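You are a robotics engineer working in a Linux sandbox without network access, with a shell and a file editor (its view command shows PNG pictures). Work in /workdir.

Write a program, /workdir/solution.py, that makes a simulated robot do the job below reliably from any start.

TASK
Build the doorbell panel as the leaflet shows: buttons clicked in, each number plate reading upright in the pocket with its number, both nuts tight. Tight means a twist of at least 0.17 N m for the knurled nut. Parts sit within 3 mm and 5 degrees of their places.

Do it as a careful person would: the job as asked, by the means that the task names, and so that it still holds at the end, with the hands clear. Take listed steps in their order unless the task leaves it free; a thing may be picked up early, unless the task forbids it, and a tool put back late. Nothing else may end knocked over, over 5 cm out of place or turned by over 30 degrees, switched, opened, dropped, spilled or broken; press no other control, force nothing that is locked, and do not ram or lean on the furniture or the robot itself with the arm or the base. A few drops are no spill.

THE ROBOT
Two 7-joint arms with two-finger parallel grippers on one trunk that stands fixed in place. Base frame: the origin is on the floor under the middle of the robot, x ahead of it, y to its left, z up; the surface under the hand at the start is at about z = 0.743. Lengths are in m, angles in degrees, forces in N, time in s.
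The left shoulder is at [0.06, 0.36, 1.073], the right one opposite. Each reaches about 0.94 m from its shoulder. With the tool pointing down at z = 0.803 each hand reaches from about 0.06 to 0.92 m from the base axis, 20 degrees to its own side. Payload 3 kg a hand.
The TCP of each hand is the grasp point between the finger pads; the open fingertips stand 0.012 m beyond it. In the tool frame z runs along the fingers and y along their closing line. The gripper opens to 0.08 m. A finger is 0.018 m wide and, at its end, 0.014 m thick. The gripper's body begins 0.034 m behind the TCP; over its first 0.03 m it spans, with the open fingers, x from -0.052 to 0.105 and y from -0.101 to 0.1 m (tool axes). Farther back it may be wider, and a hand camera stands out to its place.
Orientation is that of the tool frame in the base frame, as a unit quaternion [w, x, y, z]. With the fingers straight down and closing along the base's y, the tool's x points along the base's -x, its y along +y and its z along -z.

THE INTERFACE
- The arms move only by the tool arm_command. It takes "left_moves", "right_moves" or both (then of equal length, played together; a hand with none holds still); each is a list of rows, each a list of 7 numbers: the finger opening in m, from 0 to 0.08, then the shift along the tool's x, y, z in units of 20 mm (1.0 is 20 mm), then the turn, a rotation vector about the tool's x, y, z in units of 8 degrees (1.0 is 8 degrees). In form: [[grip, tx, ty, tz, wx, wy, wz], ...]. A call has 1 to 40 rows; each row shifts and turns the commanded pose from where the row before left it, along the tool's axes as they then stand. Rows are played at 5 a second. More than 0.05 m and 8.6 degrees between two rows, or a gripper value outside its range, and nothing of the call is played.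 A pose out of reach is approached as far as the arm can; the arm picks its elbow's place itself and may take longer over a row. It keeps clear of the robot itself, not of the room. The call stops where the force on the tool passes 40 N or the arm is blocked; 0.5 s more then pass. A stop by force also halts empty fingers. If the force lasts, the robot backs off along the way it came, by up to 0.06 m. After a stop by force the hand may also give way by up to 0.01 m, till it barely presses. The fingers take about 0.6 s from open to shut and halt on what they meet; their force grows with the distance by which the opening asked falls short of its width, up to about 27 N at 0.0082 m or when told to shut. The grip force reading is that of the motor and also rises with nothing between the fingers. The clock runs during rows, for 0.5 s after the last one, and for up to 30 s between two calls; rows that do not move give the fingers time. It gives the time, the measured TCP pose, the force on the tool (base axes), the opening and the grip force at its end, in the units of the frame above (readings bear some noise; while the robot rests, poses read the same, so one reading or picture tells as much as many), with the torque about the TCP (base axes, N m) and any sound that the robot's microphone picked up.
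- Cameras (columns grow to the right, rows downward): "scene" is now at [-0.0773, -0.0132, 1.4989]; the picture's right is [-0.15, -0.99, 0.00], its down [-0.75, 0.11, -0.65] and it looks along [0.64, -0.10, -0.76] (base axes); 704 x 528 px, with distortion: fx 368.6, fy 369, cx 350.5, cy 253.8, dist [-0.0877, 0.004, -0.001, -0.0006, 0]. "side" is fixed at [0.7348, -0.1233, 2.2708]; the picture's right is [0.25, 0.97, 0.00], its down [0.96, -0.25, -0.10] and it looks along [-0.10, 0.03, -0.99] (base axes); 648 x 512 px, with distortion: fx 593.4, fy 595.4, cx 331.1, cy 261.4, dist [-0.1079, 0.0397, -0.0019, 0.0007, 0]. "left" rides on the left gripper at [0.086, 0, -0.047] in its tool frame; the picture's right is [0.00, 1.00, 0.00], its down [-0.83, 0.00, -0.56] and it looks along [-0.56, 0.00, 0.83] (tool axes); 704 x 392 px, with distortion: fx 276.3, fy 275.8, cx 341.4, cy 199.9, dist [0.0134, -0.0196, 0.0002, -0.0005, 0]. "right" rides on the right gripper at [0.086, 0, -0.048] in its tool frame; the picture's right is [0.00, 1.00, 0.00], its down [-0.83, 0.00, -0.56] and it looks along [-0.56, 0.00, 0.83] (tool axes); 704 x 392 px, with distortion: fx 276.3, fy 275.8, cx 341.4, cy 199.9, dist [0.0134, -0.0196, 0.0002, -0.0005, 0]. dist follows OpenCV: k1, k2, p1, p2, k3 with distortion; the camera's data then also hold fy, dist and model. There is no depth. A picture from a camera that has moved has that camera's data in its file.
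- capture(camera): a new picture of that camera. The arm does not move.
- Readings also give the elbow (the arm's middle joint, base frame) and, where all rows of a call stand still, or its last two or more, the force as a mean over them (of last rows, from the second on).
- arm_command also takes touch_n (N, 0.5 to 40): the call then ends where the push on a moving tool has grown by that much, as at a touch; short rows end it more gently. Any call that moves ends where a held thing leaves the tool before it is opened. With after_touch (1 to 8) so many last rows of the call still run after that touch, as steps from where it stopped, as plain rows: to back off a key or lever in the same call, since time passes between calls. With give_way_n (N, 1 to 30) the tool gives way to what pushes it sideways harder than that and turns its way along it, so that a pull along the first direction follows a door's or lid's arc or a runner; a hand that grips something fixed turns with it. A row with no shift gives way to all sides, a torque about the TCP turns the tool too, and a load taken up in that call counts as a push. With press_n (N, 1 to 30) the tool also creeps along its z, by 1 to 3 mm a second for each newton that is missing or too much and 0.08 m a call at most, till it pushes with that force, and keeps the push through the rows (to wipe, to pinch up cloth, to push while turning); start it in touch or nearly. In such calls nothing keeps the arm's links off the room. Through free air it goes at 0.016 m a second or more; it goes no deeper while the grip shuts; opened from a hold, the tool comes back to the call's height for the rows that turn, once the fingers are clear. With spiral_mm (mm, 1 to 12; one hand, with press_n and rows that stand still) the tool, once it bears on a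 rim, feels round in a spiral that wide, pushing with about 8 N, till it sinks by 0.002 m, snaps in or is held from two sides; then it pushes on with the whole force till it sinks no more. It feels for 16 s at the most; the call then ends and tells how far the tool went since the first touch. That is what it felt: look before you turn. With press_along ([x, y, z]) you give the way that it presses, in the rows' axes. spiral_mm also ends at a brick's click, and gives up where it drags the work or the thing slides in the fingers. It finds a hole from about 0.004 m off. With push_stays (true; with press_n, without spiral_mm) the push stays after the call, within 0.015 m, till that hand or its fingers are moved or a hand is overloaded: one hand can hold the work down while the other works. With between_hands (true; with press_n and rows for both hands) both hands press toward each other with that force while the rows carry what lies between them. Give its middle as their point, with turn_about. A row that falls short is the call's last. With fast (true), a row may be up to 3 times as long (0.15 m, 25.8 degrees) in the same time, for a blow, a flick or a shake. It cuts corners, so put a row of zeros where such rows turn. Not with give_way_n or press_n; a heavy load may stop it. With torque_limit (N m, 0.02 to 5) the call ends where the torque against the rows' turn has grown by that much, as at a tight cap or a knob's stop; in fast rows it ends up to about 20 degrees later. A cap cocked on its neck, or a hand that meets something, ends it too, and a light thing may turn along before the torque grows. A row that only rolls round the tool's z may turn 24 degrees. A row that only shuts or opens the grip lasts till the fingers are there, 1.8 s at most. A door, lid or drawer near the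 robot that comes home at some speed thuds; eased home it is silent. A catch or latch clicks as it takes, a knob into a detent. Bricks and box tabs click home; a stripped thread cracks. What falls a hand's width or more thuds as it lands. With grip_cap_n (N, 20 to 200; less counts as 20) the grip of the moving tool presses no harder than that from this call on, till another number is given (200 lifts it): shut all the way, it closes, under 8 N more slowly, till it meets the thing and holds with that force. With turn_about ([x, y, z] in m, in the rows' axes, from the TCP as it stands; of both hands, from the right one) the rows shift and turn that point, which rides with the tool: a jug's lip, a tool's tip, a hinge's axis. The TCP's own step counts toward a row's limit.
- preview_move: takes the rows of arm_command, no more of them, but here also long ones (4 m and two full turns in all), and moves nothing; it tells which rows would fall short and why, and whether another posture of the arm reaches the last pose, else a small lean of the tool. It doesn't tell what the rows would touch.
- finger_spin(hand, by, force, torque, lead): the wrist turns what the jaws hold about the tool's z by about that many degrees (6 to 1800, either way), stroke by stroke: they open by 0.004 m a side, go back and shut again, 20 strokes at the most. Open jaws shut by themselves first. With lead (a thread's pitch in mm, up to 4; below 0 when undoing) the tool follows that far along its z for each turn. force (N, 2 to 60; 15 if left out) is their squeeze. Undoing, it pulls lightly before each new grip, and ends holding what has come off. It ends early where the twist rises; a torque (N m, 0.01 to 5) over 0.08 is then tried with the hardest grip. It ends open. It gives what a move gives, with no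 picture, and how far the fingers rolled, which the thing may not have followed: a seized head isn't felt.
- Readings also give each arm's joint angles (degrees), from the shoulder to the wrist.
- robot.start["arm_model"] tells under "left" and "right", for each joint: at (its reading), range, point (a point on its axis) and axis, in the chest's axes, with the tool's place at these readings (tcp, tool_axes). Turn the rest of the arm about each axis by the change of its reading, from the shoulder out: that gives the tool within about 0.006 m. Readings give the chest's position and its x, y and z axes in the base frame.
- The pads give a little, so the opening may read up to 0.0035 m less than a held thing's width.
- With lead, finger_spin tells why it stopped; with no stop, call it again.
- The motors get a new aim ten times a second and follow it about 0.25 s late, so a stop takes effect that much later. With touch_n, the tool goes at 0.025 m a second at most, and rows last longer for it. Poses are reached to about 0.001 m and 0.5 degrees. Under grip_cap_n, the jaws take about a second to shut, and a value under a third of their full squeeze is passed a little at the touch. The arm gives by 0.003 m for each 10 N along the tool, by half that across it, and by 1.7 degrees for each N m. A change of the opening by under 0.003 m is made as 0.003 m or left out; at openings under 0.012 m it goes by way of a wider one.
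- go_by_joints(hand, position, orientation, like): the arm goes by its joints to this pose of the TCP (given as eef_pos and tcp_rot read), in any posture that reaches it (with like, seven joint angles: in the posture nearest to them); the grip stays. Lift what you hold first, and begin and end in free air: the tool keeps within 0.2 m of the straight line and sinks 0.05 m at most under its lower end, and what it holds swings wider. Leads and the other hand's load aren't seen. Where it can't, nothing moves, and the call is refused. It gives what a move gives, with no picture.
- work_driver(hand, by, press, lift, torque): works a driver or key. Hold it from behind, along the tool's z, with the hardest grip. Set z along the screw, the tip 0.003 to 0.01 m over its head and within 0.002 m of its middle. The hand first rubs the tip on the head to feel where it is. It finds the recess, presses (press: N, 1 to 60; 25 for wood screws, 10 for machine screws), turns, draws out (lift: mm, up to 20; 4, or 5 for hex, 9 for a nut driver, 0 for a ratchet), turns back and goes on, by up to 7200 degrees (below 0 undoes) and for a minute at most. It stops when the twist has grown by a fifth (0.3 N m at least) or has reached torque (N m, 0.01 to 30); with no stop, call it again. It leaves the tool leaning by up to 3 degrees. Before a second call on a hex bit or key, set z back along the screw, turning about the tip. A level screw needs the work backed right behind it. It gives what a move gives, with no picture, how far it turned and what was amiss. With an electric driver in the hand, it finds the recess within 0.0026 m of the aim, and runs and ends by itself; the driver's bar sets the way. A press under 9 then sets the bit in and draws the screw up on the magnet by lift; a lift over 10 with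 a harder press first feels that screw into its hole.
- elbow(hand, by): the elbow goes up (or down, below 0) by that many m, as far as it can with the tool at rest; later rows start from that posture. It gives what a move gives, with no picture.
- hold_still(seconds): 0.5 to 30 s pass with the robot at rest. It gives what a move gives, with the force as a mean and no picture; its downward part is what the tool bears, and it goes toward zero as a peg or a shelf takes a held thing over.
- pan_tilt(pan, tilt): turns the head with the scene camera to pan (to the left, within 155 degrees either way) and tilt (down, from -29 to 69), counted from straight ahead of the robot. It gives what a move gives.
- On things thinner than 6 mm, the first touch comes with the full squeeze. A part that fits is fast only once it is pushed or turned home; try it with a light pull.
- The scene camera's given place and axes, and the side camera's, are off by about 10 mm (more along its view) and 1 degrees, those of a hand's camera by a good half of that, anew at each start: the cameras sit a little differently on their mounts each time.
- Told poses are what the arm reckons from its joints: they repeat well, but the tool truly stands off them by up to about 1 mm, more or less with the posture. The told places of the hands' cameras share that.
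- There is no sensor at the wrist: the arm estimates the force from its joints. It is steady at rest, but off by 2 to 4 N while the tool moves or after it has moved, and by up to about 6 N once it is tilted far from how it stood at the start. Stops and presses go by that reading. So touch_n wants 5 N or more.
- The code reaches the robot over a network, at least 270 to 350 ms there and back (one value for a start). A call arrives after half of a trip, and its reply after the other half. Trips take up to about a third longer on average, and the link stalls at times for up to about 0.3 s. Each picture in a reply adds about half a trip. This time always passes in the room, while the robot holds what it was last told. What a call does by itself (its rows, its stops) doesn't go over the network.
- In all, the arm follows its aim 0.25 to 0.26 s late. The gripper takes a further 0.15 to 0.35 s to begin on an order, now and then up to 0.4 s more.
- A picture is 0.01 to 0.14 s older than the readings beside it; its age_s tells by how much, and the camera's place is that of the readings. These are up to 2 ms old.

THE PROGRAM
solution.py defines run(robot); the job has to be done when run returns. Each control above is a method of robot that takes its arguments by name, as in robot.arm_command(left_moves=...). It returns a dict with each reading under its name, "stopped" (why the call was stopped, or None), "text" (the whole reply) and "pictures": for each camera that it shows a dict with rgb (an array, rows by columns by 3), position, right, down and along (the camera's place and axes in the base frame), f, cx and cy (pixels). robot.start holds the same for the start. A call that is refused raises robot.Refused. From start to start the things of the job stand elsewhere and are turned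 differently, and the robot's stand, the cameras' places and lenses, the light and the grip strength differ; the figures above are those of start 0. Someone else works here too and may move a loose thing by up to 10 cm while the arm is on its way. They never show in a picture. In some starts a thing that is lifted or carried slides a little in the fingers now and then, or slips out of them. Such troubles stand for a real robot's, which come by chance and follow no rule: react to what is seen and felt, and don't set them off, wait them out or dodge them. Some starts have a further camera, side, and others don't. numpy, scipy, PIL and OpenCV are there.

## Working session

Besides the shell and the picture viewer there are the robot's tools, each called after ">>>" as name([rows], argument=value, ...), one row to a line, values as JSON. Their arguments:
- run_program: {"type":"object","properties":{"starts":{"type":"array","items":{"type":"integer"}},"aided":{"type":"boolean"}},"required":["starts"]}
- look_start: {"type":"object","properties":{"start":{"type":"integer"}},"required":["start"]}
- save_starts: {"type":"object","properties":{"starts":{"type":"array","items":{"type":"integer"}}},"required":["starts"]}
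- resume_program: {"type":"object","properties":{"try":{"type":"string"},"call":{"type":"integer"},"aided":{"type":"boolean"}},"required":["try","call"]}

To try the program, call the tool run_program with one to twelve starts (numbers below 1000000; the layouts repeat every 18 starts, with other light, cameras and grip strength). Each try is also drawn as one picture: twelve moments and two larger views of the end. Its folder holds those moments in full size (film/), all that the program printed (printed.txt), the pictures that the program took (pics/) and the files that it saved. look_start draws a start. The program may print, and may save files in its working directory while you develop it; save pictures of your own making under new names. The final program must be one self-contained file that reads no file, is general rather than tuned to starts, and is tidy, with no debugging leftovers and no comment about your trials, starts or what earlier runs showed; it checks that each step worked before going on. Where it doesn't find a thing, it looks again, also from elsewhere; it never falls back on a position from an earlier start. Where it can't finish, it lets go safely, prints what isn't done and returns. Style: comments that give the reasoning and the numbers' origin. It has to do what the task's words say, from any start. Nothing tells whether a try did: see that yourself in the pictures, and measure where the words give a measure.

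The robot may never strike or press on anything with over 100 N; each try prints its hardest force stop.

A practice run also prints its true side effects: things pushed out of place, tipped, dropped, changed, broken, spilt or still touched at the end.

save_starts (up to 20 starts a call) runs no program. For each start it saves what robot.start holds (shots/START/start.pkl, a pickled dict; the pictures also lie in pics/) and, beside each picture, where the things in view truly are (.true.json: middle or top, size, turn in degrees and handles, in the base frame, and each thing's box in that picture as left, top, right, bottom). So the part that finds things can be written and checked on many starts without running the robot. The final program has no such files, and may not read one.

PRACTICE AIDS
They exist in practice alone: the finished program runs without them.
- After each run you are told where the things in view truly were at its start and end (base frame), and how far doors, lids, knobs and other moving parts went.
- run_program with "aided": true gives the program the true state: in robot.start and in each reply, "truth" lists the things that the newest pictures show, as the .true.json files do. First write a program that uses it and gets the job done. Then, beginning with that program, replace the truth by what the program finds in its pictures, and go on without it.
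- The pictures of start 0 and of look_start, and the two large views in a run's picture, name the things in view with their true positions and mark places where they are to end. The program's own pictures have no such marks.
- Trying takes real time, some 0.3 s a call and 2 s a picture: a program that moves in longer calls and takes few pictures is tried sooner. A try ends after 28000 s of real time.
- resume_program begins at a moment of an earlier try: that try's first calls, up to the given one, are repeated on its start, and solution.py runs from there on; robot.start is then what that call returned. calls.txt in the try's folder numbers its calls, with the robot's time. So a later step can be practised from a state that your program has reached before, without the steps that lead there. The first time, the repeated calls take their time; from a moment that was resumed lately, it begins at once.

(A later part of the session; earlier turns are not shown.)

```bash
cd /workdir && cat src/60_job.py
```

```text
# ======================================================================================
# The job
# ======================================================================================

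def seat_at(shape, place, floor=FLOOR):
    return pose([*place, floor + shape.height / 2])


FACE_TOP = 2.5 * MM
# In the leaflet's order: the kind of part, and its pose once it is fitted.
STEPS = ([(SPEAKER, seat_at(SPEAKER, SPEAKER_WELL))]
         + [(BUTTON, seat_at(BUTTON, socket)) for socket in SOCKETS]
         + [(plate, seat_at(plate, pocket)) for plate, pocket in zip(PLATES, POCKETS)]
         + [(FACE_PLATE, seat_at(FACE_PLATE, (0, 0), 0))]
         + [(NUT, seat_at(NUT, stud, FACE_TOP)) for stud in STUDS])

# The looks at the panel: target, distance, yaw, pitch, roll. All five vary, so that an error
# in the camera's mount can't pass for one in the panel's place.
AMID_DIGITS = 25 * MM * X
PANEL_LOOKS = [(AMID_DIGITS, 0.24, 0, 20, 0), (AMID_DIGITS, 0.17, 0, 15, 0)]
CALIBRATION_LOOKS = PANEL_LOOKS + [
    (AMID_DIGITS, 0.17, -45, 5, 20), (AMID_DIGITS, 0.14, -90, 10, 0), (AMID_DIGITS, 0.20, -90, 35, 0),
    (AMID_DIGITS, 0.17, 0, 40, -20), (AMID_DIGITS, 0.17, 45, 5, -20), (AMID_DIGITS, 0.14, 90, 10, 0),
    (AMID_DIGITS, 0.20, 90, 35, 0), (-0.16 * X, 0.20, 0, 15, 0), (AMID_DIGITS, 0.13, 0, 10, 0),
    (0.20 * X, 0.20, 0, 15, 0)]
# For an arm that stands far off: with the camera on the hand's far side, it still looks down.
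FAR_LOOKS = [(AMID_DIGITS, distance, side * yaw, pitch, 0) for side in (1, -1)
             for distance, yaw, pitch in ((0.15, 120, 20), (0.2, 140, 30), (0.17, 170, 40))]
SURVEY = np.array([(side * x, way * y + 0.02, MAT_Z) for side in (1, -1)
                   for x, way in ((0.25, 1), (0.45, -1)) for y in (-0.15, 0, 0.15)])
FEEL_SPEED = 0.012  # m/s: the arm stops 0.25 s late, which then adds under 10 N
CLICK_FORCES = 15, 24, 32  # push fits take 5 to about 25 N
CLICK_TRAVEL = 1.7 * MM  # a button rests this far from its seat till it clicks
THREAD_START = 7 * MM  # a nut slides down its stud till it is this far from its seat
TIGHT = 0.17 + 0.10  # N m: what is asked, and what the torque reading is off by
CLOCKWISE = [0, 0, 0, 0, 0, 0.5]  # a row of 4 degrees


def jiggle():
    """Rows that go twice round the 1.2 mm of play on the studs, with some yaw, and end where they began."""
    phase = np.linspace(0, 4 * np.pi, 17)
    way = np.c_[np.cos(phase), np.sin(phase), np.zeros((17, 3)), np.sin(1.5 * phase)] * np.sin(phase / 4)[:, None]
    return np.diff(way * np.repeat([2.2 / 20, 0.7 / 8], 3), axis=0)


class Job:
    def __init__(self, robot):
        self.robot, self.room = robot, Room()
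        self.inventory = Inventory(self.room)
        self.arms = []  # those that are calibrated
        self.troubles = 0  # in the present step
        self.pusher = None  # the arm that may have shifted the panel since it was last measured

    # ---- Getting to know the bench ----

    def find_panel(self):
        """The panel's rough pose in the base frame."""
        ahead = shift(0.45, 0, PANEL_HEIGHT_GUESS) @ turn(Z, -90)
        pictures = self.robot.start["pictures"]
        for pan in (0, 35, -35, None):
            score, panel = max((match_panel(View(picture), ahead, 0.95, np.arange(-90, 91, 6), 5 * MM)
                                for picture in pictures.values()), key=lambda match: match[0])
            log('panel', score) #dev
            if score > 0.47:
                return panel
            if pan is not None:
                self.robot.pan_tilt(pan=pan, tilt=50)
                pictures = self.robot.capture(camera="scene")["pictures"]
        raise Trouble("the back panel is nowhere to be seen")

    def calibrate(self, arm):
        """Tells whether the arm got enough looks at the panel to work with."""
        if any(arm.viewpoint(*look) is None for look in PANEL_LOOKS):
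            return False
        for number, look in enumerate(CALIBRATION_LOOKS + FAR_LOOKS):
            if number >= len(CALIBRATION_LOOKS) and len(arm.calibration.sightings) >= 8:
                break
            view = self.look_at(arm, *look)
            if view and arm.calibration.add(view):
                self.room.margin = 15 * MM
        log('calibrated', arm.side, len(arm.calibration.sightings), arm.calibration.values * 1000) #dev
        return len(arm.calibration.sightings) >= 5

    def set_up(self):
        panel = self.find_panel()
        arms = sorted((Arm(self.robot, side, self.room, panel) for side in ("left", "right")),
                      key=lambda arm: length(arm.shoulder))
        arms[0].other, arms[1].other = arms[1], arms[0]
        for arm in arms:
            arm.draw_in()
        for arm in arms:
            arm.calibration = Calibration(arms[0].panel)
            for each in arms:
                each.choose_rest()
            arm.ready = self.calibrate(arm)
            if arm.ready:
                self.arms.append(arm)
                if self.room.leaflet is None:
                    views = [self.look_at(arm, (x, 0.17, 0), 0.3, 0, -10) for x in (-0.08, 0.08)]
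                    self.room.leaflet = find_leaflet(views) if all(views) else None
                    log('leaflet', self.room.leaflet is not None and self.room.leaflet[:2, [3, 0]].T.ravel()) #dev
            arm.calibration.sightings = []
        if not self.arms:
            raise Trouble("neither arm gets a good look at the panel")
        self.inventory.search(self.survey(SURVEY if self.arms[-1].side == "right" else np.roll(SURVEY, 6, 0)), BENCH)

    @staticmethod
    def look_at(arm, target, *how):
        """A picture of the target, or None if the arm can't get a view of it."""
        goal = arm.viewpoint(target, *how)
        if goal is None:
            return None
        arm.grip = OPEN
        try:
            arm.travel(goal)
        except Trouble as trouble:
            log('look_at', trouble) #dev
            return None
        return arm.look()

    def nearest_first(self, place):
        return sorted(self.arms, key=lambda arm: length(arm.shoulder - place))

    def survey(self, targets, yaw=0):
        views = []
        for target in targets:
            arm = self.nearest_first(target)[0]
            views.append(self.look_at(arm, target, 0.25, yaw, 20))
        return list(filter(None, views))

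    def hunt(self, shape, near, rounds):
        """Looks for lost parts: around a place first, then everywhere, then from other sides."""
        x, y = grid(np.arange(-0.45, 0.46, 0.18), [-0.14, 0.01, 0.16])
        targets = np.c_[x, y, 0 * x + MAT_Z]
        groups = np.split(targets[np.argsort(length(targets - near))], 6)
        lost = Part(shape, np.eye(4))
        for yaw, group in itertools.islice(itertools.product((0, 50, -50), groups), rounds):
            if self.inventory.missing(shape):
                views = self.survey(group, yaw)
                keep('hunt', Part(shape, pose(near)), views) #dev
                self.inventory.search(views, [group.min(0)[:2] - 0.15, group.max(0)[:2] + 0.15])
            if (self.inventory.missing(shape) and shape in BLEND_IN and group is groups[1]
                    and lost not in self.inventory.loose and self.spot_on_panel(self.arms[0], lost)):
                self.inventory.loose.append(lost)

    def spot_on_panel(self, arm, part):
        """Looks at the panel from all round for a part that blends in there. Tells whether it was found."""
        views = list(filter(None, [self.look_at(arm, *look) for look in CALIBRATION_LOOKS[:10]]))
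        surface = functools.partial(self.inventory.surface, skip=part)
        frame = locate_on_panel(part.shape, views, surface) if views else None
        if frame is not None:
            part.frame = frame
        keep('ring', part, views) #dev
        return frame is not None

    def track_panel(self, arm):
        """Measures the panel anew by its outline, or by that of the face plate on it."""
        views = list(filter(None, [self.look_at(arm, *look) for look in PANEL_LOOKS]))
        cover = shift(z=FACE_TOP * any(part.shape is FACE_PLATE for part in self.inventory.fitted))
        if views:
            frame = refine(BACK_PANEL, cover @ self.inventory.panel, views, LEVEL, (8, 4, 2.5, 1.5))
            self.inventory.move_panel(shift(z=-frame[2, 3]) @ frame)
            log('PANEL', difference(np.eye(4), frame) * [1000, 1000, 1000, 57, 57, 57]); keep('panel', Part(FACE_PLATE, frame), views) #dev
        self.pusher = None

    # ---- Taking a part ----

    def inspect(self, arm, part):
        """Measures the part and its neighbours from close by; after a trouble, from another side."""
        if part.camouflaged and self.spot_on_panel(arm, part):
            return
        shape, views, surface = part.shape, [], functools.partial(self.inventory.surface, skip=part)
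        distance = 0.22 if shape is FACE_PLATE else 0.15
        yaw = arm.easy_heading(part.place) + (0, 25, -25)[self.troubles % 3]
        for turned, pitch, roll in ((0, 15, -20), (0, 15, 20), (-70, -5, 0), (70, -5, 0)):
            views += filter(None, [self.look_at(arm, part.place, distance, yaw + turned, pitch, roll)])
            for view, other in itertools.product(views[-1:], self.inventory.fitted):
                view.blank(other)
            if len(views) > 1:
                part.frame = locate(shape, part.place, views, surface, 2 if len(views) < 3 else 4)
                goodness = quality(shape, part.frame, views)
                log('inspect', shape.name, len(views), (part.place * 1000).round(1), 'tilt %.0f q %.2f' % (part.tilt, goodness), locate.fits) #dev
                if goodness < POSSIBLE_FIT / 2 or (goodness > SURE_FIT and part.tilt < 1):
                    break
        keep('inspect', part, views) #dev
        if len(views) < 2:
            raise Trouble(f"the {arm.side} arm gets no look at the {shape.name}")
        if min(quality(shape, part.frame, each) for each in (views, views[-2:])) < GOOD_FIT:
            self.inventory.loose.remove(part)
            self.inventory.refuted.append(part)
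            raise Trouble(f"the {shape.name} isn't where it was")
        if shape in PLATES:
            reading = legibility(part.frame, views)
            log('legibility', reading) #dev
            part.frame = part.frame @ turn(Z, 180 * (reading < 0))
            if part.tilt < 3 and abs(reading) < 0.25 - 0.1 * self.troubles:
                raise Trouble(f"the label of {shape.name} can't be read")
        self.inventory.update_around(part, views)

    def choose_move(self, arms, part, seat):
        """The move that brings the part on, or None. Without a seat it goes to a free place."""
        # The hand leans at the seat only where setting the part down for another grasp hasn't helped.
        all_leans = [[0], [-12, 12], [-22, 22]] if part.carries else [[0]]
        for leans, arm in itertools.product(all_leans, arms if seat is not None else []):
            # With the elbow nearly straight, a spinning hand wanders off the nut.
            if part.shape is not NUT or arm.strain(seat[:3, 3]) < 0.055 or arm is self.nearest_first(seat[:3, 3])[0]:
                move = direct_move(arm, self.inventory, part, seat, leans)
                if move:
                    return move
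        return min(filter(None, (staging_move(arm, self.inventory, part) for arm in arms)),
                   key=lambda move: move.cost, default=None)

    def pick(self, part, move):
        arm, shape = move.arm, part.shape
        arm.grip = move.opening
        part.failed_grasps.append(move.grasp)  # unless the arm gets there
        arm.travel(move.grasp @ shift(z=-APPROACH), move.grasp)
        part.failed_grasps.pop()
        # Someone may have moved it meanwhile. Poor light mustn't stop the job, so the test eases.
        last, easing = [arm.look()], 0.15 * part.troubles
        edges, colours = edge_match(shape, part.frame[None], last)[0], colour_match(shape, part.frame[None], last)[0][0]
        log('last look edge %.2f colour %.2f' % (edges, colours)); keep('last', part, last) #dev
        if edges < (0.25 if shape is FACE_PLATE else 0.4) - easing or (colours < -easing and not part.camouflaged):
            raise Trouble(f"the {shape.name} has been moved")
        for force in (TOUCH + 2, FIRM_TOUCH):
            if not arm.glide(move.grasp, touch_n=force):
                break
        log('at grasp', difference(move.grasp, arm.tool)[:3] * 1000, force) #dev
        if apart(arm.tool, move.grasp)[0] > 2.5 * MM:
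            raise Trouble(f"the fingers met something on their way to the {shape.name}")
        part.held = squared(shape, inverse(arm.tool) @ part.frame)
        arm.set_grip(0)
        # The pads give by up to 3.5 mm. For a move across the mat, any hold on the part will do.
        gap, width = arm.read("finger_gap"), shape.sides[0][1] * MM
        if gap < EMPTY_GAP or ((move.direct or part.camouflaged) and not -6 * MM < gap - width < 4 * MM):
            arm.set_grip(move.opening)
            raise Trouble(f"the fingers didn't close on the {shape.name}")
        self.inventory.loose.remove(part)
        arm.part = part
        arm.rise(0.02)
        chaos(self, arm, move) #dev

    # ---- Letting go of it ----

    @staticmethod
    def release(arm, spare):
        arm.part = None
        arm.set_grip(arm.read("finger_gap") + spare)

    def set_down(self, arm):
        part = arm.part
        goal = set_down_pose(arm, self.inventory, part, part.held)[0]
        if goal is None:
            raise Trouble(f"there is no place to set the {part.shape.name} down")
        log('set down', goal[:3, 3], 'heading %.0f tilt %.0f' % (heading(goal), angle_between((goal @ part.held)[:3, 2], Z))) #dev
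        arm.travel(shift(z=0.015) @ goal, goal)
        arm.glide(goal, touch_n=TOUCH + 2)
        keep('down', part, [arm.look()], part.held) #dev
        self.release(arm, 14 * MM)
        self.inventory.loose.append(part)
        part.carries, part.failed_grasps = part.carries + 1, []
        arm.rise(0.03)

    @staticmethod
    def measure_slip(arm):
        """Finds by a picture how far the held part has slid down or tilted in the fingers."""
        part, slips, views = arm.part, np.arange(-4, 10.1, 0.5) * MM, [arm.look()]
        slip = slips[np.argmax(likeness(part.shape, shift(z=-slips) @ part.frame, views))]
        frame = shift(z=-slip) @ part.frame
        if part.shape is FACE_PLATE:
            frame = refine(FACE_PLATE, frame, views, ANY_WAY, (8, 6, 4, 2.5, 1.5))
        log('SLIP', slip * 1000, difference(part.frame, frame) * [1000, 1000, 1000, 57, 57, 57]); keep('hover', part, views, part.held) #dev
        distance, angle = apart(part.frame, frame)
        if distance > 1.6 * MM or angle > 0.5:
            part.held = inverse(arm.tool) @ frame

    def insert(self, arm, seat):
        """Lowers the held part into its seat, feeling for the opening if it meets the rim."""
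        part, shape = arm.part, arm.part.shape
        goal = seat @ inverse(part.held)
        # Heights over the seat: of the first contact, and of where its own weight takes the part.
        entry = {FACE_PLATE: STUD_TOP, NUT: STUD_TOP - FACE_TOP}.get(shape, -FLOOR)
        stop = {BUTTON: CLICK_TRAVEL, NUT: THREAD_START}.get(shape, 0)

        def tool_at(height):
            return shift(z=height) @ seat @ inverse(part.held)

        def above(height):
            return part.place[2] - seat[2, 3] > height

        def lower(force):
            arm.glide(tool_at(entry + 0.01))
            arm.glide(tool_at(stop - 3 * MM), FEEL_SPEED, touch_n=force)
            log('inserted', shape.name, 'short %.1f' % ((part.place[2] - seat[2, 3] - stop) * 1000), difference(goal, arm.tool)[:2] * 1000) #dev

        arm.travel(tool_at(entry + 0.025), goal)
        if shape is FACE_PLATE:
            self.measure_slip(arm)
        lower(FIRM_TOUCH if shape is FACE_PLATE else TOUCH)
        if above(stop + 2.5 * MM):
            arm.glide(tool_at(entry + 0.012))
            self.measure_slip(arm)
            lower(FIRM_TOUCH)
        for width in (1.5, 3.5, 1.5, 3.5):
            if above(stop + 2.5 * MM):
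                self.pusher, down = arm, (-arm.tool[2, :3]).tolist()
                if above(entry - 4 * MM):
                    arm.send(np.zeros((3, 6)), press_n=FIRM_TOUCH, press_along=down, spiral_mm=width)
                else:  # on the studs, but caught on a number plate that sits to one side of its pocket
                    arm.send(jiggle(), press_n=TOUCH + 2, press_along=down)
                    width = 0 #dev
                log('spiral', width, 'short %.1f' % ((part.place[2] - seat[2, 3] - stop) * 1000), difference(goal, arm.tool)[:2] * 1000) #dev
        if above(stop + 2.5 * MM):
            keep('stuck', part, [arm.look()], part.held) #dev
            raise Trouble(f"the {shape.name} doesn't go into its place")

    # ---- Making sure that it sits ----

    @staticmethod
    def feel_top(arm, top, force, opening=0.0):
        """Pushes on a top with the fingertips. Returns how much higher than expected it is."""
        goal = pose(top, arm.aimed[:3, :3]) @ shift(z=-TIP)
        goal = shift(z=FINGER_HALF_WIDTH * abs(goal[2, 0])) @ goal  # leaning fingers touch with an edge
        if arm.grip != opening:
            arm.rise(goal[2, 3] + 0.01 - arm.aimed[2, 3])
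            arm.set_grip(opening)
            arm.glide(shift(z=9 * MM) @ goal)
        # The arm gives by 0.3 mm for each newton.
        arm.glide(shift(z=-3 * MM - 0.35 * MM * force) @ goal, FEEL_SPEED, touch_n=force)
        log('top', force, difference(goal, arm.tool)[:3] * 1000, arm.reading.get("heard")) #dev
        return arm.tool[2, 3] - goal[2, 3]

    def press_home(self, arm, part, seat):
        """Tells whether the part's top ends at the right height."""
        shape = part.shape
        top = placed(seat, [[*shape.handle[:2], shape.height / 2]])[0]
        proud = self.feel_top(arm, top, TOUCH)
        if proud > 2 * MM:
            proud = self.feel_top(arm, top, FIRM_TOUCH)
        for force in CLICK_FORCES:
            if shape is BUTTON and -2.5 * MM < proud < 4 * MM and arm.sounds[-1:] != ["snap"]:
                proud = self.feel_top(arm, top, force)
        if shape is BUTTON:
            return arm.sounds[-1:] == ["snap"] or -2.5 * MM < proud < MM
        return -2.5 * MM < proud < 2 * MM

    def press_buttons_again(self):
        """A pop tells that a button has been pulled out of its click, but not which one."""
        for part in self.inventory.fitted:
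            arm = self.nearest_first(part.place)[0]
            poke = inverse(aim((TIP + BUTTON.height / 2) * Z))
            goal = seat_pose(arm, self.inventory, part, poke, part.frame, True) if part.shape is BUTTON else None
            if goal is not None:
                arm.grip, arm.sounds = 0.0, []
                arm.travel(shift(z=0.015) @ goal, goal)
                if not self.press_home(arm, part, part.frame):
                    print("Not done: a button may have come loose again.")
                arm.rise(0.02)

    @staticmethod
    def twist_fast(arm):
        """Turns the squeezed nut on in short steps. Tells whether it stands while the pads slip."""
        # They then ride up on its ribs, which parts the jaws by 0.8 mm. The turn has to end there:
        # on their way down the ribs' far side they would urge the nut back.
        gaps = [arm.read("finger_gap")]
        for _ in range(8):
            arm.send([CLOCKWISE] * 2)
            gaps.append(arm.read("finger_gap"))
            if gaps[-1] - min(gaps) > 0.35 * MM:
                return True
        return False

    def tighten(self, arm, part, seat):
        """Spins the nut down its stud. Tells whether it ends on the face plate."""
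        # It went on where the stud truly is, give or take the play of its hole.
        aside = (part.place - seat[:3, 3]) * [1, 1, 0]
        middle = seat[:3, 3] + aside - unit(aside) * min(length(aside) / 2, 0.5 * MM)
        stud = inverse(self.inventory.panel) @ seat
        facing = arm.easy_heading(middle) + 45  # which leaves the wrist room to turn clockwise
        proud, idle = THREAD_START, 0

        def straddle():
            arm.go(aim(middle + (TIP + 0.023) * Z, facing), aim(middle + TIP * Z, facing))
            arm.set_grip(34 * MM)
            # The fingertips have to pass over the number plates.
            arm.glide(aim(middle + (TIP + max(proud, 1.5 * MM)) * Z, facing), touch_n=FIRM_TOUCH)

        while idle < 3:
            straddle()
            stops = [arm.call("finger_spin", hand=arm.side, by=1800, lead=1.0, torque=TIGHT)]
            arm.grip = float(arm.read("finger_gap"))
            log('spun', (arm.tool[:3, 3] - seat[:3, 3]) * 1000) #dev
            if length(arm.tool[:2, 3] - middle[:2]) > 2.5 * MM:  # it may have dragged the panel along
                self.track_panel(arm)
                middle = (self.inventory.panel @ stud)[:3, 3]
            arm.go(aim(middle + (TIP + 0.023) * Z, facing), aim(middle + TIP * Z, facing))
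            # The fingers stay apart for the stud's end.
            before, proud = proud, self.feel_top(arm, middle + NUT.height / 2 * Z, TOUCH + 2, 13 * MM)
            idle += proud > before - MM
            if abs(proud) < 2 * MM:
                straddle()
                arm.set_grip(0)
                stops.append(arm.send([CLOCKWISE] * 20, torque_limit=TIGHT))
                log('TWIST', stops[-1], heading(arm.tool) - facing) #dev
                stands = self.twist_fast(arm)
                log('STANDS', stands, heading(arm.tool) - facing) #dev
                arm.set_grip(34 * MM)
                if stands and "torque" in str(stops):
                    return True
        if abs(proud) < 2 * MM:
            print("A nut is as tight as the fingers get it; the wrist didn't confirm the torque.")
        return abs(proud) < 2 * MM

    def secure(self, arm, seat):
        """Lets go of the inserted part and brings it home. If that fails, it is taken out again."""
        part, grasp, on_panel = arm.part, arm.aimed, inverse(self.inventory.panel) @ seat
        for _ in range(3):
            self.release(arm, RELEASE)
            opening = arm.grip
            home = (self.tighten if part.shape is NUT else self.press_home)(arm, part, seat)
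            arm.rise(0.02)
            if home:
                break
            self.pusher, arm.grip = arm, opening
            arm.go(shift(z=0.025) @ grasp, grasp)
            arm.glide(grasp, touch_n=FIRM_TOUCH)
            arm.set_grip(0)
            arm.part = part
            if not arm.rise(0.015, touch_n=TOUCH):  # if it is fast already, it takes 11 N to lift the panel with it
                raise Trouble(f"the {part.shape.name} doesn't sit in its place")
            arm.glide(grasp, touch_n=2 * FIRM_TOUCH)
        else:
            print(f"Not done: the {part.shape.name} is fast, but short of its seat.")
            self.release(arm, RELEASE)
            arm.rise(0.03)
        self.inventory.fitted.append(Part(part.shape, self.inventory.panel @ on_panel))

    # ---- One step of the leaflet ----

    def bring(self, part, seat):
        """Carries the part once. Tells whether it is fitted now."""
        arms = self.nearest_first(part.place)
        if part.camouflaged:  # it is measured better on the mat
            seat = None
        planned = self.choose_move(arms, part, seat)
        arm = planned.arm if planned else arms[0]
        self.inspect(arm, part)
        move = self.choose_move([arm], part, seat)
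        log('PLAN', part.shape.name, arm.side, move and ('direct' if move.direct else 'stage', round(heading(move.grasp)), round(angle_between(move.grasp[:3, 2], -Z)), round(move.opening, 4))) #dev
        if not move:
            gaps = {other: other.distance(placed(part.frame, part.shape.hull)).min()
                    for other in self.inventory.loose if other is not part}
            if seat is not None and not planned and min(gaps.values(), default=1) < 0.04:
                self.bring(min(gaps, key=lambda other: gaps[other] + 0.01 * RANDOM.random()), None)
            raise Trouble(f"there is no way to grasp the {part.shape.name}")
        self.pick(part, move)
        if move.direct:
            self.insert(arm, move.seat)
            self.secure(arm, seat)
        else:
            self.set_down(arm)
        return move.direct

    def fit(self, shape, seat):
        def at_hand():
            return [part for part in self.inventory.loose if part.shape is shape]

        part, self.troubles = Part(shape, np.eye(4)), 0
        if shape in (PLATES[0], FACE_PLATE):  # eight parts pressed home make the panel creep by up to 1 mm
            self.pusher = self.pusher or self.arms[0]
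        for _ in range(18):
            try:
                for arm in self.arms:
                    if arm.part:
                        self.set_down(arm)
                if self.pusher:
                    self.track_panel(self.pusher)
                if any("pop" in arm.sounds for arm in self.arms):
                    self.press_buttons_again()
                for arm in self.arms:
                    arm.sounds = []
                self.hunt(shape, part.place, 18 if not at_hand() else 2 if self.troubles else 0)
                if not at_hand():
                    break
                part = min(at_hand(), key=lambda part: part.troubles // 2 + length(part.place[:2] - STAGE))
                if self.bring(part, self.inventory.panel @ seat):
                    return
            except Trouble as trouble:
                log('TROUBLE', trouble) #dev
                part.troubles, self.troubles = part.troubles + 1, self.troubles + 1
                if self.troubles > 8:
                    raise
                print(f"Trying again: {trouble}.")
                for arm in self.arms:
                    if not arm.part and arm.lowest(arm.tool) < CRUISE - 0.02:
                        arm.rise(0.03)
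        reason = "can't be brought to its place" if at_hand() else "is nowhere to be seen"
        raise Trouble(f"the {shape.name} {reason}")

    def finish(self):
        """Puts down what a hand still holds, and draws both hands back."""
        for arm in self.arms:
            try:
                if arm.part:
                    arm.glide(lowered(arm.part.shape, arm.part.frame) @ inverse(arm.part.held), touch_n=FIRM_TOUCH)
                    self.release(arm, RELEASE)
                arm.park()
            except Trouble as trouble:
                print(f"The {arm.side} hand stays over the bench: {trouble}.")
                arm.rise(max(0.0, CRUISE - arm.lowest(arm.tool)), touch_n=FIRM_TOUCH)


def run(robot):
    job, done = Job(robot), 0
    try:
        resumed = resume(job) #dev
        if resumed is not None: done, job.set_up = resumed, lambda: None #dev
        job.set_up()
        for shape, seat in STEPS[done:]:
            checkpoint(job, done) #dev
            job.fit(shape, seat)
            done += 1
    except (Trouble, robot.Refused) as trouble:
        print(f"Stopped: {trouble}. Not fitted: {', '.join(shape.name for shape, _ in STEPS[done:])}.")
    final_look(job) #dev
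    job.finish()
```

```bash
cd /workdir && cat src/50_plan.py
```

```text
# ======================================================================================
# Choosing grasps, and places to set a part down
# ======================================================================================

APPROACH = 28 * MM  # a grasp begins this far back along the fingers
RELEASE = 5 * MM  # the jaws open this much between the fitted parts; 3 mm is the least that they do
STAGE = np.array([0.03, -0.15])  # the free strip of mat before the panel, which both arms reach


class Move:
    """One carry: the arm, the tool's pose and opening for the grasp, and the part's pose if it ends in its seat."""

    def __init__(self, arm, grasp, opening, seat=None, cost=0.0):
        self.arm, self.grasp, self.opening, self.seat, self.cost = arm, grasp, opening, seat, cost
        self.direct = seat is not None


def squared(shape, held):
    """The part's pose in the tool frame once the pads have centred and squared it."""
    handle = held @ pose(shape.handle)
    if shape.round:
        line = unit(Y - held[1, 2] * held[:3, 2])
    else:
        axis = np.argmax(np.abs(held[1, :2]))
        line = held[:3, axis] * np.sign(held[1, axis])
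    twist = unit(np.cross(line, Y)) * np.radians(angle_between(line, Y))
    return nudged(handle, np.r_[-handle[1, 3] * Y, twist]) @ pose(-shape.handle)


def hand_clearance(inventory, tools, openings, part):
    """How far the fingers keep from the ground, and the whole hand from all else but the part."""
    body = inventory.clearance(placed(tools, HAND_SPHERES[:, :3]), part) - HAND_SPHERES[:, 3]
    shut = finger_points(0.0)
    fingers = placed(tools, shut + np.sign(shut[:, 1:2]) * Y * np.reshape(openings, (-1, 1, 1)) / 2)
    return (inventory.room.clearance(fingers).min(1),
            np.minimum(inventory.from_parts(fingers, part).min(1), body.min(1) - MM))


def grasps(inventory, part, final, leans, slide=0.0, skews=(0,)):
    """Tool poses, openings and costs of the grasps that touch nothing else.

    A final grasp is one with which the part goes into its place; the others may reach deeper.
    A lean about the closing line serves for righting a part, and lengthens the arm's reach.
    A slide takes the fingers off the part's middle, and a skew turns them away from its sides.
    """
    shape, frame = part.shape, part.frame
    if shape.round and part.tilt > 1:  # so that its level diameter is among the choices
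        level = unit(np.cross(Z, frame[:3, 2]) + 1e-9 * frame[:3, 0])
        frame = pose(part.place, np.c_[level, np.cross(frame[:3, 2], level), frame[:3, 2]])
    sides = np.array(shape.sides[:1] if final else shape.sides, float)
    # Where a side slopes, the hand follows it wholly, by half or not at all.
    side, around, lean, aside, skew, levelled, depth, spare = grid(
        np.arange(len(sides)), np.arange(0, 360, 15 if shape.round else 180),
        leans, np.unique([-slide, slide]), skews, [0] if part.level else [0, 0.5, 1],
        shape.depth + np.array([0, -3] if final else [3, 0, -3]) * MM, np.array([14, 7]) * MM)
    closing = rotated(frame, turn(Z, sides[side, 0] + around)[:, :3, 0])
    slope = np.degrees(np.arcsin(np.clip(closing[:, 2], -1, 1)))
    tools = (aim(placed(frame, [shape.handle])[0], np.degrees(np.arctan2(closing[:, 1], closing[:, 0])) + skew)
             @ shift(aside) @ turn(X, slope * (1 - levelled)) @ turn(Y, lean)
             @ shift(np.clip(lean / 7, -4, 4) * MM, 0, depth - TIP))  # the pads' lowest corner goes under the middle
    if shape in PLATES:  # fingertips that close level with the top of the flange jam on it, with up to 75 N
        corners = placed(inverse(frame) @ tools, [(x, 0, TIP) for x in (-FINGER_HALF_WIDTH, FINGER_HALF_WIDTH)])
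        under = np.maximum(-corners[..., 2].min(1), 0)
        tools = pose(np.outer(under * (under < 4.5 * MM), frame[:3, 2])) @ tools
    extents = 2 * np.abs(rotated(frame, shape.hull) @ tools[:, :3, 1].T).max(0)
    widths = np.where(skew == 0, sides[side, 1] * MM, extents)
    costs = (np.abs(slope * levelled) / 8 + np.abs(slope) / 30 + (depth.max() - depth) / (2.5 * MM)
             + (spare < spare.max()) * 0.6 + np.abs(lean) / 100 + 3 * np.abs(np.sin(np.radians(2 * skew))))

    keep = ((np.abs(slope) < 35) & (np.abs(slope * levelled) < 20) & ((levelled == 0) | (np.abs(slope) > 8))
            & (widths + spare < OPEN))
    tools, widths, openings, costs = tools[keep], widths[keep], (widths + spare)[keep], costs[keep]
    ground, others = np.min([hand_clearance(inventory, tools @ shift(z=-back), gaps, part) for back, gaps in
                             ((0, widths), (0, openings), (APPROACH / 2, openings))], 0)
    clear = (ground > 0.8 * MM) & (others > 1.5 * MM)
    return tools[clear], openings[clear], (costs + np.maximum(6 * MM - others, 0) / (3 * MM))[clear]


def reachable(arm, part, tools, openings, costs, extra_cost=None):
    """Yields those of the grasps that the arm can make, the best first: tool pose, opening, cost."""
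    costs = costs + RANDOM.random(len(costs)) * max(part.troubles - 1, 0)  # so as not to fail the same way again
    for failed in part.failed_grasps if len(tools) else []:
        costs[apart(failed, tools)[1] < 7] = np.inf
    costs = costs + np.abs(wrapped(heading(tools) - arm.easy_heading(part.place))) / 180
    if extra_cost and len(tools):
        costs = costs + extra_cost(tools)
    order = np.argsort(costs)[:np.isfinite(costs).sum()]
    for first in range(0, len(order), 100):
        chunk = order[first:first + 100]
        leeway = np.minimum(arm.leeway(tools[chunk]), arm.leeway(tools[chunk] @ shift(z=-APPROACH)))
        cramped = costs[chunk] + np.maximum(12 * MM - leeway, 0) / (12 * MM)
        for index in np.argsort(cramped):
            if leeway[index] > 3 * MM:
                yield tools[chunk[index]], openings[chunk[index]], cramped[index]


def seat_pose(arm, inventory, part, held, seat, shut=False):
    """The tool's pose with the part in its seat, or None. The fingers are around the part, or shut on top of it."""
    tools = seat @ turn(Z, np.arange(0, 360, 15) if part.shape.round else [0]) @ inverse(held)
    ground, others = hand_clearance(inventory, tools, 0 if shut else part.shape.sides[0][1] * MM + RELEASE - MM, part)
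    costs = np.maximum(5 * MM - others, 0) / MM + np.abs(wrapped(heading(tools) - arm.easy_heading(seat[:3, 3]))) / 90
    clear = (ground > 0.3 * MM) & (others > 0)
    return arm.first_fit(tools[clear], costs[clear], 3 * MM)


def direct_move(arm, inventory, part, seat, leans):
    """A move that takes the part straight to its seat, or None."""
    if part.tilt < 3:
        for grasp, opening, _ in itertools.islice(reachable(arm, part, *grasps(inventory, part, True, leans)), 16):
            held = inverse(grasp) @ part.frame
            goal = seat_pose(arm, inventory, part, held, seat)
            if goal is not None:
                return Move(arm, grasp, opening, goal @ held)
    return None


# The camera side of the hand clears the mat down to about -28 degrees, the other up to 43.
GRASP_LEANS = [-28, -25, -21, -15, -8, 0, 10, 20, 28, 34, 39, 43]
RELEASE_PITCHES = np.array([-27, -24, -21, -18, -12, -6, 0, 10, 20, 28, 34, 39])


def landing(shape, frames):
    """The tilt at which parts that are let go in these poses come to rest, and their fall to it."""
    falls = angle_between(rotated(frames, shape.rests[:, 2, :3]), Z)
    rest_tilts = angle_between(shape.rests[:, 2, :3], Z)
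    if shape.round:
        falls = np.abs(angle_between(frames[..., :3, 2], Z)[..., None] - rest_tilts)
    else:  # a plate lies on either of two opposite sides alike
        falls = np.minimum(falls, angle_between(rotated(frames @ turn(Z, 180), shape.rests[:, 2, :3]), Z))
    rest = np.where(falls[..., 0] < shape.self_righting, 0, np.argmin(falls + 360 * (rest_tilts < 1), -1))
    return rest_tilts[rest], np.take_along_axis(falls, rest[..., None], -1)[..., 0]


def landing_cost(shape, frames):
    tilt, fall = landing(shape, frames)
    return tilt / 12 + (fall / 16) ** 2 + 20 * (fall > 38)


def free_spots(inventory, part):
    """Places on the mat with room for the part and for the fingers around it."""
    spots = plane(MAT[0] + 0.045, MAT[1] - 0.045, 0.025, MAT_Z + 0.05).reshape(-1, 3)
    room = np.minimum(box_distance(spots, (*-PANEL_HALF, -1), (*PANEL_HALF, 1)),
                      inventory.from_parts(spots - 0.045 * Z, part, 0.2))
    needed = min(part.shape.radius + 0.035, 0.15)
    return spots[room >= min(needed, np.sort(room)[-6])]


def set_down_pose(arm, inventory, part, held):
    """The tool's pose for setting the held part on the mat, as nearly upright as may be, and its cost."""
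    shape = part.shape
    outcomes = landing_cost(shape, aim((0, 0, 0), 0, RELEASE_PITCHES) @ held)
    spots = free_spots(inventory, part)
    spot, yaw, pitch = grid(np.arange(len(spots)), np.arange(-180, 180, 20),
                            np.flatnonzero(outcomes < outcomes.min() + 9))
    tools = aim(spots[spot], yaw, RELEASE_PITCHES[pitch])
    askew = 0 if shape.round else angle_between((tools @ held)[:, :3, 0], X) / (40 if shape is FACE_PLATE else 300)
    awkward = length(spots[:, :2] - STAGE) / 0.12 + (2 * arm.strain(spots) + arm.other.strain(spots)) / 0.05
    costs = (outcomes[pitch] + awkward[spot] + askew
             + np.abs(wrapped(yaw - arm.easy_heading(spots[spot]))) / 300)
    order = np.argsort(costs)
    for first in range(0, min(len(order), 6000), 300):
        chunk = order[first:first + 300]
        frames = lowered(shape, tools[chunk] @ held)
        goals = frames @ inverse(held)
        ground, others = hand_clearance(inventory, goals, OPEN, part)
        good = (ground > 0.3 * MM) & (others > 3 * MM) & inside(placed(frames, shape.hull), MAT, 0.03).all(1)
        good &= (ground_height(placed(frames, shape.skin)) < 0).all(1)
        if good.any():
            good[good] = np.minimum(arm.leeway(goals[good]), arm.leeway(shift(z=0.05) @ goals[good]) / 4) > 3 * MM
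        # One that will still lie tipped has to point where a leaning hand can get at its top.
        tipped_over = good & (landing(shape, frames)[0] > 0)
        if tipped_over.any():
            tops = frames[tipped_over, :3, 2]
            again = aim(frames[tipped_over, :3, 3] + 12 * MM * Z, np.degrees(np.arctan2(-tops[:, 0], tops[:, 1])), 39)
            good[tipped_over] = np.minimum(arm.leeway(again), hand_clearance(inventory, again, OPEN, part)[1]) > 3 * MM
        if good.any():
            return goals[good][0], costs[chunk][good][0]
    return None, np.inf


def staging_move(arm, inventory, part):
    """The best move that sets the part on the mat for another grasp, or None."""
    def best_landing(tools):
        frames = aim((0, 0, 0), 0, RELEASE_PITCHES[1:]) @ (inverse(tools) @ part.frame)[:, None]
        return landing_cost(part.shape, frames).min(1)

    # At the end of the arm's reach, or close to something else, an ever poorer grasp has to do.
    slides = [slide for slide in np.array([0, 3.5, 7.5, 14]) * MM if slide < 0.55 * part.shape.radius]
    squarely, anyhow = (GRASP_LEANS, [0]), ([-15, 0, 20], [-40, -20, 20, 40, 90])
    moves = []
    for (leans, skews), slide in itertools.product((squarely, anyhow), slides):
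        options = reachable(arm, part, *grasps(inventory, part, False, leans, slide, skews), best_landing)
        for grasp, opening, cost in itertools.islice(options, 4):
            goal, more = set_down_pose(arm, inventory, part, squared(part.shape, inverse(grasp) @ part.frame))
            if goal is not None:
                cost += more - best_landing(grasp[None])[0] + slide / MM
                moves.append(Move(arm, grasp, opening, cost=cost))
        if moves:
            return min(moves, key=lambda move: move.cost)
    return None
```

```bash
cd /workdir && cat src/45_motion.py
```

```text
# ======================================================================================
# Moving an arm
# ======================================================================================

def heading(tool):
    """The yaw that aim() would have been given for this pose."""
    local = tool @ inverse(DOWN)
    return np.degrees(np.arctan2(local[..., 1, 0] - local[..., 0, 1], local[..., 0, 0] + local[..., 1, 1]))


def blend(start, goal, share, spin=0.0):
    """Poses on the straight way from start to goal, which turns by spin about the vertical."""
    share = np.asarray(share, float)
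    lean = rotation_vector(inverse(start) @ turn(Z, -spin) @ goal)
    poses = turn(Z, spin * share) @ start @ turn(lean, np.degrees(share))
    poses[..., :3, 3] = start[:3, 3] + share[..., None] * (goal[:3, 3] - start[:3, 3])
    return poses


def steps(start, goal, speed, spin=0.0):
    """The way from start to goal as one pose for each row."""
    lean = apart(turn(Z, spin) @ start, goal)[1]
    rows = max(apart(start, goal)[0] / (speed * ROW_TIME), (abs(spin) + lean) / ROW_TURN)
    rows = int(np.ceil(rows - 1e-3))
    return blend(start, goal, np.arange(1, rows + 1) / rows, spin) if rows else np.zeros((0, 4, 4))


def through(poses):
    return np.concatenate([steps(a, b, CARRY_SPEED) for a, b in zip(poses, poses[1:])])


ROW_TIME, ROW_TURN, MOST_ROWS = 0.2, 8.4, 40  # from the interface, with a little to spare in the turn
FREE_SPEED, CARRY_SPEED, CLOSE_SPEED = 0.22, 0.14, 0.05  # m/s; the rows allow 0.25
TOUCH, FIRM_TOUCH = 6, 10  # N: above the 2 to 4 N by which the force reading is off
CRUISE = 45 * MM  # the lowest point of a travelling hand: above all that stands on the panel
HOP = -6 * MM  # the same for a short way beside the panel: above the loose parts
TUCK = 40  # degrees of the third joint that take the elbow away from the walls
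CAMERA = np.array([0.086, 0, -0.047])  # in the tool frame, from the robot's description
SIGHT = unit(np.array([-0.42, 0, 0.907]))  # toward the middle of the picture's part without fingers


class Arm:
    """One arm with its hand camera. Its methods take and give poses in the panel's frame."""

    def __init__(self, robot, side, room, panel):
        self.robot, self.side, self.room = robot, side, room
        self.kinematics = Kinematics(robot.start, side)
        self.calibration = Calibration(panel)
        self.reading = robot.start
        self.commanded = self.told  # base frame
        self.mount = inverse(self.told) @ View(robot.start["pictures"][side]).told
        self.grip = OPEN
        self.part = None  # what it holds
        self.sounds = []  # what was heard while it moved
        self.other = None
        self.ready = False  # till it is calibrated
        self.rest = None  # the posture in which it waits while the other arm works

    # ---- Readings ----

    def read(self, name):
        return np.array(self.reading[f"{self.side}_{name}"], float)

    @property
    def told(self):
        return pose(self.read("eef_pos"), Rotation.from_quat(np.roll(self.read("tcp_rot"), -1)).as_matrix())

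    @property
    def panel(self):
        return self.calibration.panel

    @property
    def tool(self):
        return inverse(self.panel) @ self.told

    @property
    def aimed(self):
        return inverse(self.panel) @ self.commanded

    @property
    def shoulder(self):
        return placed(inverse(self.panel), self.kinematics.points)[0]

    @property
    def load(self):
        """Points on what it holds, in the tool frame."""
        return placed(self.part.held, self.part.shape.hull) if self.part else np.zeros((0, 3))

    def look(self):
        view = View(self.robot.capture(camera=self.side)["pictures"][self.side])
        view.told_tool, view.gap = view.told @ inverse(self.mount), float(self.read("finger_gap"))
        self.calibration.apply(view)
        return view

    # ---- Planning ----

    def easy_heading(self, place):
        """The tool's heading at a place that leaves the wrist in the middle of its range."""
        out = place - self.shoulder
        return np.degrees(np.arctan2(-out[..., 0], out[..., 1]))

    def strain(self, places):
        """How far the places lie outside the ring in which the arm is neither folded nor stretched."""
        radius = length((places - self.shoulder)[..., :2])
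        return np.abs(radius - np.clip(radius, 0.42, 0.72)) * self.ready

    def spheres(self, joints):
        centres, radii = self.kinematics.spheres(joints)
        return placed(inverse(self.panel), centres), radii

    def resting_bulk(self):
        """A few large spheres that cover the resting arm: one stands for all those of the gripper."""
        centres, radii = self.spheres(self.rest)
        large = radii > 0.02
        return np.r_[centres[large], [centres[~large].mean(0)]], np.r_[radii[large], 0.095]

    def room_around(self, joints, reached, berth=0.04):
        """How far each posture keeps from the room, the resting other arm and full reach; -1 beyond it."""
        result = np.full(len(joints), -1.0)
        if reached.any():
            centres, radii = self.spheres(joints[reached])
            nearest = self.room.clearance(centres)
            if self.other.rest is not None:
                others, sizes = self.other.resting_bulk()
                nearest = np.minimum(nearest, (length(centres[:, :, None] - others) - sizes).min(2) - berth)
            spare_reach = 0.045 * MM * (joints[reached, 3] - STRAIGHT_ELBOW) ** 2
            result[reached] = np.minimum((nearest - radii).min(1), spare_reach)
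        return result

    def leeway(self, goals):
        """The room around the arm at each pose, with the elbow tucked in where that helps."""
        result = self.room_around(*self.kinematics.solve(self.panel @ goals), 0.08)
        for tuck in (TUCK, -TUCK):
            tight = (result > -0.08) & (result < 0.03)
            if tight.any():
                tucked = self.room_around(*self.kinematics.solve(self.panel @ goals[tight], tuck), 0.08)
                result[tight] = np.maximum(result[tight], tucked)
        return result

    def first_fit(self, goals, costs, margin):
        """The cheapest of the poses that the arm reaches with that much leeway, or None."""
        for chunk in np.array_split(np.argsort(costs), len(goals) // 120 + 1):
            good = chunk[self.leeway(goals[chunk]) > margin] if len(chunk) else []
            if len(good):
                return goals[good[0]]
        return None

    def lowest(self, tools):
        """Height of the lowest point of the hand and its load."""
        tips = placed(tools, np.r_[finger_points(self.read("finger_gap")), self.load])[..., 2]
        body = placed(tools, HAND_SPHERES[:, :3])[..., 2] - HAND_SPHERES[:, 3]
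        return np.minimum(tips.min(-1), body.min(-1))

    def viewpoint(self, target, distance, yaw=0.0, pitch=25.0, roll=0.0):
        """The reachable pose that comes nearest to this way of looking at the target."""
        farther, turned, pitched, rolled = grid([1, 1.25, 1.6], np.arange(-80, 81, 20),
                                                np.arange(-60, 31, 10), np.arange(-45, 46, 15))
        goals = (aim(target, yaw + turned, pitch + pitched, roll + rolled)
                 @ pose(-CAMERA - distance * farther[:, None] * SIGHT))
        costs = ((farther - 1) / 0.4) ** 2 + (turned / 40) ** 2 + (pitched / 25) ** 2 + (rolled / 25) ** 2
        high = (self.lowest(goals) > 0.03) & (goals[:, 2, 2] < -0.6)
        return self.first_fit(goals[high], costs[high], min(self.room.margin, 40 * MM))

    def way_up(self, tool, room_at):
        """Poses that lead up to cruising height, first as far as needed out from under what hangs above."""
        low, high = (shift(z=max(0.0, height - self.lowest(tool))) @ tool for height in (HOP, CRUISE))
        inward = -np.sign(tool[0, 3])
        ways = [np.array([tool, shift(inward * slant) @ low,
                          *(shift(inward * (slant + step), ahead * step) @ [low, high])])
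                for slant in (0, 0.025) for ahead in (0, 1, -1) for step in (0, 0.025, 0.05, 0.08)]

        def shortfall(way):
            room = room_at(way)
            return max(min(room[0] - 2 * MM, self.room.margin) - room.min(), 0)

        return min(ways, key=shortfall) if shortfall(ways[0]) else ways[0]

    def routes(self, goal):
        """Ways to the goal, the shortest first: up, across by way of open space, and down.

        Each is a first leg, a posture to take after it (or None), and a second leg.
        """
        speed = CARRY_SPEED if self.part else FREE_SPEED
        start, joints = self.aimed, self.read("joint angles")
        rise = self.way_up(start, lambda way: self.room_around(*self.kinematics.follow(joints, self.panel @ way)))
        fall = self.way_up(goal, self.leeway)[::-1]
        # The wrist's range is under a full turn, so it decides which way round to go.
        change = self.kinematics.solve(self.panel @ goal[None])[0][0] - joints
        by_joints = (change[0] + change[2]) * self.kinematics.axes[0, 2] + change[6] * self.kinematics.axes[6, 2]
        likely = by_joints + wrapped(heading(goal) - heading(start) - by_joints)
        hub = np.array([np.clip(self.shoulder[0], -0.2, 0.2), max(self.shoulder[1] + 0.4, -0.3), 0.12])
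        hub[1] = max(hub[1], -0.12) if self.part else hub[1]  # a load stays over the bench
        detours = (0, 0), (0.25, 1), (0.5, 0), (0.55, 1), (0.85, 0.2), (1, 1)
        for spin, (pull, sideways) in itertools.product((likely, likely - np.copysign(360, likely)), detours):
            near, far = (blend(end, aim(hub + (1 - sideways) * (end[:3, 3] - hub) * X, heading(end)), pull)
                         for end in (rise[-1], fall[0]))
            up, across = np.concatenate([through(rise), steps(rise[-1], near, speed)]), steps(near, far, speed, spin)
            down = np.concatenate([steps(far, fall[0], speed), through(fall), goal[None]])
            yield np.concatenate([up, across]), None, down
            for tuck in (0, TUCK, -TUCK):
                postures, reached = self.kinematics.solve(self.panel @ np.array([far, near]), tuck)
                if reached[0]:
                    yield np.concatenate([up, across]), postures[0], down
                if reached[1]:
                    yield up, postures[1], np.concatenate([across, down])

    def route(self, goal, onward, drift):
        """The first way that is clear, together with the poses that are to follow it."""
        joints = self.read("joint angles")
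        here = self.room_around(joints[None], np.array([True]))[0]
        there = max(self.leeway(np.array([goal, *onward])).min(), 4 * MM)
        best = -np.inf, None
        for first, posture, second in self.routes(goal):
            early = self.kinematics.follow(joints, self.panel @ np.array([self.aimed, *first]))
            late = self.kinematics.follow(early[0][-1] if posture is None else posture,
                                          self.panel @ np.array([*second, *onward]))
            # Near its ends a way can't be roomier than they are.
            spare = min(self.room_around(*early).min() - min(self.room.margin, here - MM, there - MM),
                        self.room_around(*late).min() - min(self.room.margin, there - MM))
            aloft = np.concatenate([first, second])
            aloft = aloft[self.lowest(aloft) > CRUISE - MM]
            if self.part and len(aloft):
                spare = min(spare, self.room.clearance(placed(aloft, self.load)).min() - 15 * MM)
            if spare > best[0]: why = (here, there, spare, early, late) #dev
            if spare >= 0 and abs(late[0][-1, 2]) < drift + (0 if posture is None else TUCK):
                return first, posture, second
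            if spare > best[0]:
                best = spare, (first, posture, second)
        if best[0] < -max(min(self.room.margin, here, there) - 2 * MM, MM):
            log('NOWAY here %.3f there %.3f spare %.3f' % why[:3], culprit(self, *why[3]), '|', culprit(self, *why[4]), 'from', self.aimed[:3, 3], 'to', goal[:3, 3], joints.round(), [self.kinematics.solve(self.panel @ goal[None], t)[0][0].round() for t in (0, TUCK, -TUCK)], heading(self.aimed), heading(goal)) #dev
            raise NoWay(f"the {self.side} arm finds no clear way")
        return best[1]

    # ---- Moving ----

    def call(self, control, **arguments):
        """Runs a control after which the commanded pose is the measured one. Returns why it was stopped."""
        self.reading = getattr(self.robot, control)(**arguments)
        self.commanded = self.told
        self.sounds += re.findall("snap|pop", str(self.reading.get("heard")))
        if self.part:
            self.part.frame = self.tool @ self.part.held
            if self.read("finger_gap") < EMPTY_GAP or "left the tool" in (self.reading["stopped"] or ""):
                lost, self.part = self.part, None
                raise Trouble(f"the {lost.shape.name} slipped out of the fingers")
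        return self.reading["stopped"]

    def send(self, rows, **options):
        options[f"{self.side}_moves"] = [[self.grip, *map(float, row)] for row in rows]
        return self.call("arm_command", **options)

    def play(self, poses, **options):
        """Moves through the poses, one to a row. Returns why it was stopped, or None."""
        for first in range(0, len(poses), MOST_ROWS - 1):
            # Rows are relative, so the first one makes up for what the last call was off by.
            chunk = np.array([self.told, self.commanded, *(self.panel @ poses[first:first + MOST_ROWS - 1])])
            moves = inverse(chunk[:-1]) @ chunk[1:]
            stop = self.send(np.c_[moves[:, :3, 3] / (20 * MM), np.degrees(rotation_vector(moves)) / 8], **options)
            if stop:
                return stop
            distance, angle = apart(self.told, chunk[-1])
            if distance > 6 * MM or angle > 2.5:
                return "it fell short"
            self.commanded = chunk[-1]
        return None

    def glide(self, goal, speed=CLOSE_SPEED, **options):
        """Goes straight to the goal. Returns why it was stopped, or None."""
        return self.play(np.concatenate([steps(self.aimed, goal, speed), goal[None]]), **options)

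        self.grip, aimed = float(np.clip(opening, 0, OPEN)), self.commanded
        if not self.send(np.zeros((1, 6))):
            self.commanded = aimed

    def rise(self, height, **options):
        goal = shift(z=height) @ self.aimed
        centres = placed(np.array([self.aimed, goal]), HAND_SPHERES[:, :3])
        now, then = (self.room.clearance(centres) - HAND_SPHERES[:, 3]).min(1)
        if then < min(now - MM, 3 * MM):  # a hand that leans in under the letter boxes comes out at a slant
            goal = shift(-np.sign(goal[0, 3]) * height) @ goal
        # A finger that grazes a fitted part can stop the first try.
        return self.glide(goal, **options) and (bool(options) or self.glide(goal))

    def take_posture(self, joints):
        """Swings the elbow while the tool stays where it is. Returns why it was stopped, or None."""
        goal, start = self.commanded, self.read("joint angles")
        quaternion = np.roll(Rotation.from_matrix(goal[:3, :3]).as_quat(), 1)
        # On the way the tool dips with the square of the swing: by 50 mm for 60 degrees, by 9 mm for 25.
        for like in np.linspace(start, joints, int(np.abs(joints - start).max() / 25) + 2)[1:]:
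            try:
                stop = self.call("go_by_joints", hand=self.side, position=goal[:3, 3].tolist(),
                                 orientation=quaternion.tolist(), like=like.tolist())
            except self.robot.Refused as refusal:
                stop = str(refusal)
            if stop:
                return stop
        return None

    def go(self, goal, *onward):
        """Goes to the goal through free air, in a posture that also suits the onward poses."""
        # The elbow is put back up once it has drifted, since the calibration holds best there.
        for drift in (30 if onward else TUCK + 10, 90, np.inf):
            if self.read("joint angles")[3] < STRAIGHT_ELBOW + 4:  # from there it could bend the wrong way
                self.commanded = pose(0.012 * unit(self.kinematics.points[0] - self.told[:3, 3])) @ self.told
                self.take_posture(self.kinematics.solve(self.commanded[None])[0][0])
            first, posture, second = self.route(goal, onward, drift)
            if posture is None:
                stop = self.play(np.concatenate([first, second]))
            else:
                stop = self.play(first) or self.take_posture(posture) or self.play(second)
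            if not stop:
                return
            if "meet the other arm" in self.reading["text"]:  # the robot's own guard would halt the same way again
                away = unit((self.tool - self.other.tool)[:3, 3] * [1, 1, 0])
                self.glide(pose(0.03 * away) @ self.aimed, touch_n=FIRM_TOUCH)
        raise Trouble(f"the {self.side} arm didn't get there: {stop}")

    def go_in_stages(self, goal, *onward):
        """Like go(), but where the elbow would drift into something, it goes half way and plans anew."""
        for _ in range(3):
            try:
                return self.go(goal, *onward)
            except NoWay:
                halfway = blend(self.aimed, goal, 0.5, wrapped(heading(goal) - heading(self.aimed)))
                halfway = shift(z=max(0.0, CRUISE - self.lowest(halfway))) @ halfway
                if self.leeway(halfway[None])[0] < self.room.margin:
                    raise
                self.go(halfway)
        return self.go(goal, *onward)

    def travel(self, goal, *onward):
        """Goes to the goal once the other arm has made room. An empty hand may go by way of its rest."""
        self.other.park()
        try:
            self.go_in_stages(goal, *onward)
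        except NoWay:
            if self.part:
                raise
            self.park()
            self.go(goal, *onward)

    def draw_in(self):
        """Takes a hand that starts close to a wall straight away from it."""
        way = shift(-np.sign(self.aimed[0, 3]) * np.array([0, self.room.margin])) @ self.aimed
        now, then = self.room_around(*self.kinematics.follow(self.read("joint angles"), self.panel @ way))
        if now < min(then, self.room.margin):
            self.glide(way[1])

    def choose_rest(self):
        """A posture drawn back to the arm's own side, as far as the walls allow."""
        outward = 1 if self.side == "left" else -1
        swing, radius = grid(np.arange(-50, 46, 5), [0.34, 0.40])
        goals = (pose(self.kinematics.points[0]) @ turn(Z, outward * swing - 90)
                 @ aim(np.c_[0 * radius, radius, 0 * radius - 0.05]))
        joints, reached = self.kinematics.solve(goals)
        room = self.room_around(joints, reached)
        best = np.argmin(100 * radius - swing + 3000 * np.maximum(0.06 - room, 0))
        self.rest = joints[best] if room[best] > 0.02 else self.read("joint angles")

    def park(self):
        goal = self.kinematics.forward(self.rest)[0]
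        if apart(self.told, goal)[0] > 0.03:
            self.go_in_stages(inverse(self.panel) @ goal)
```

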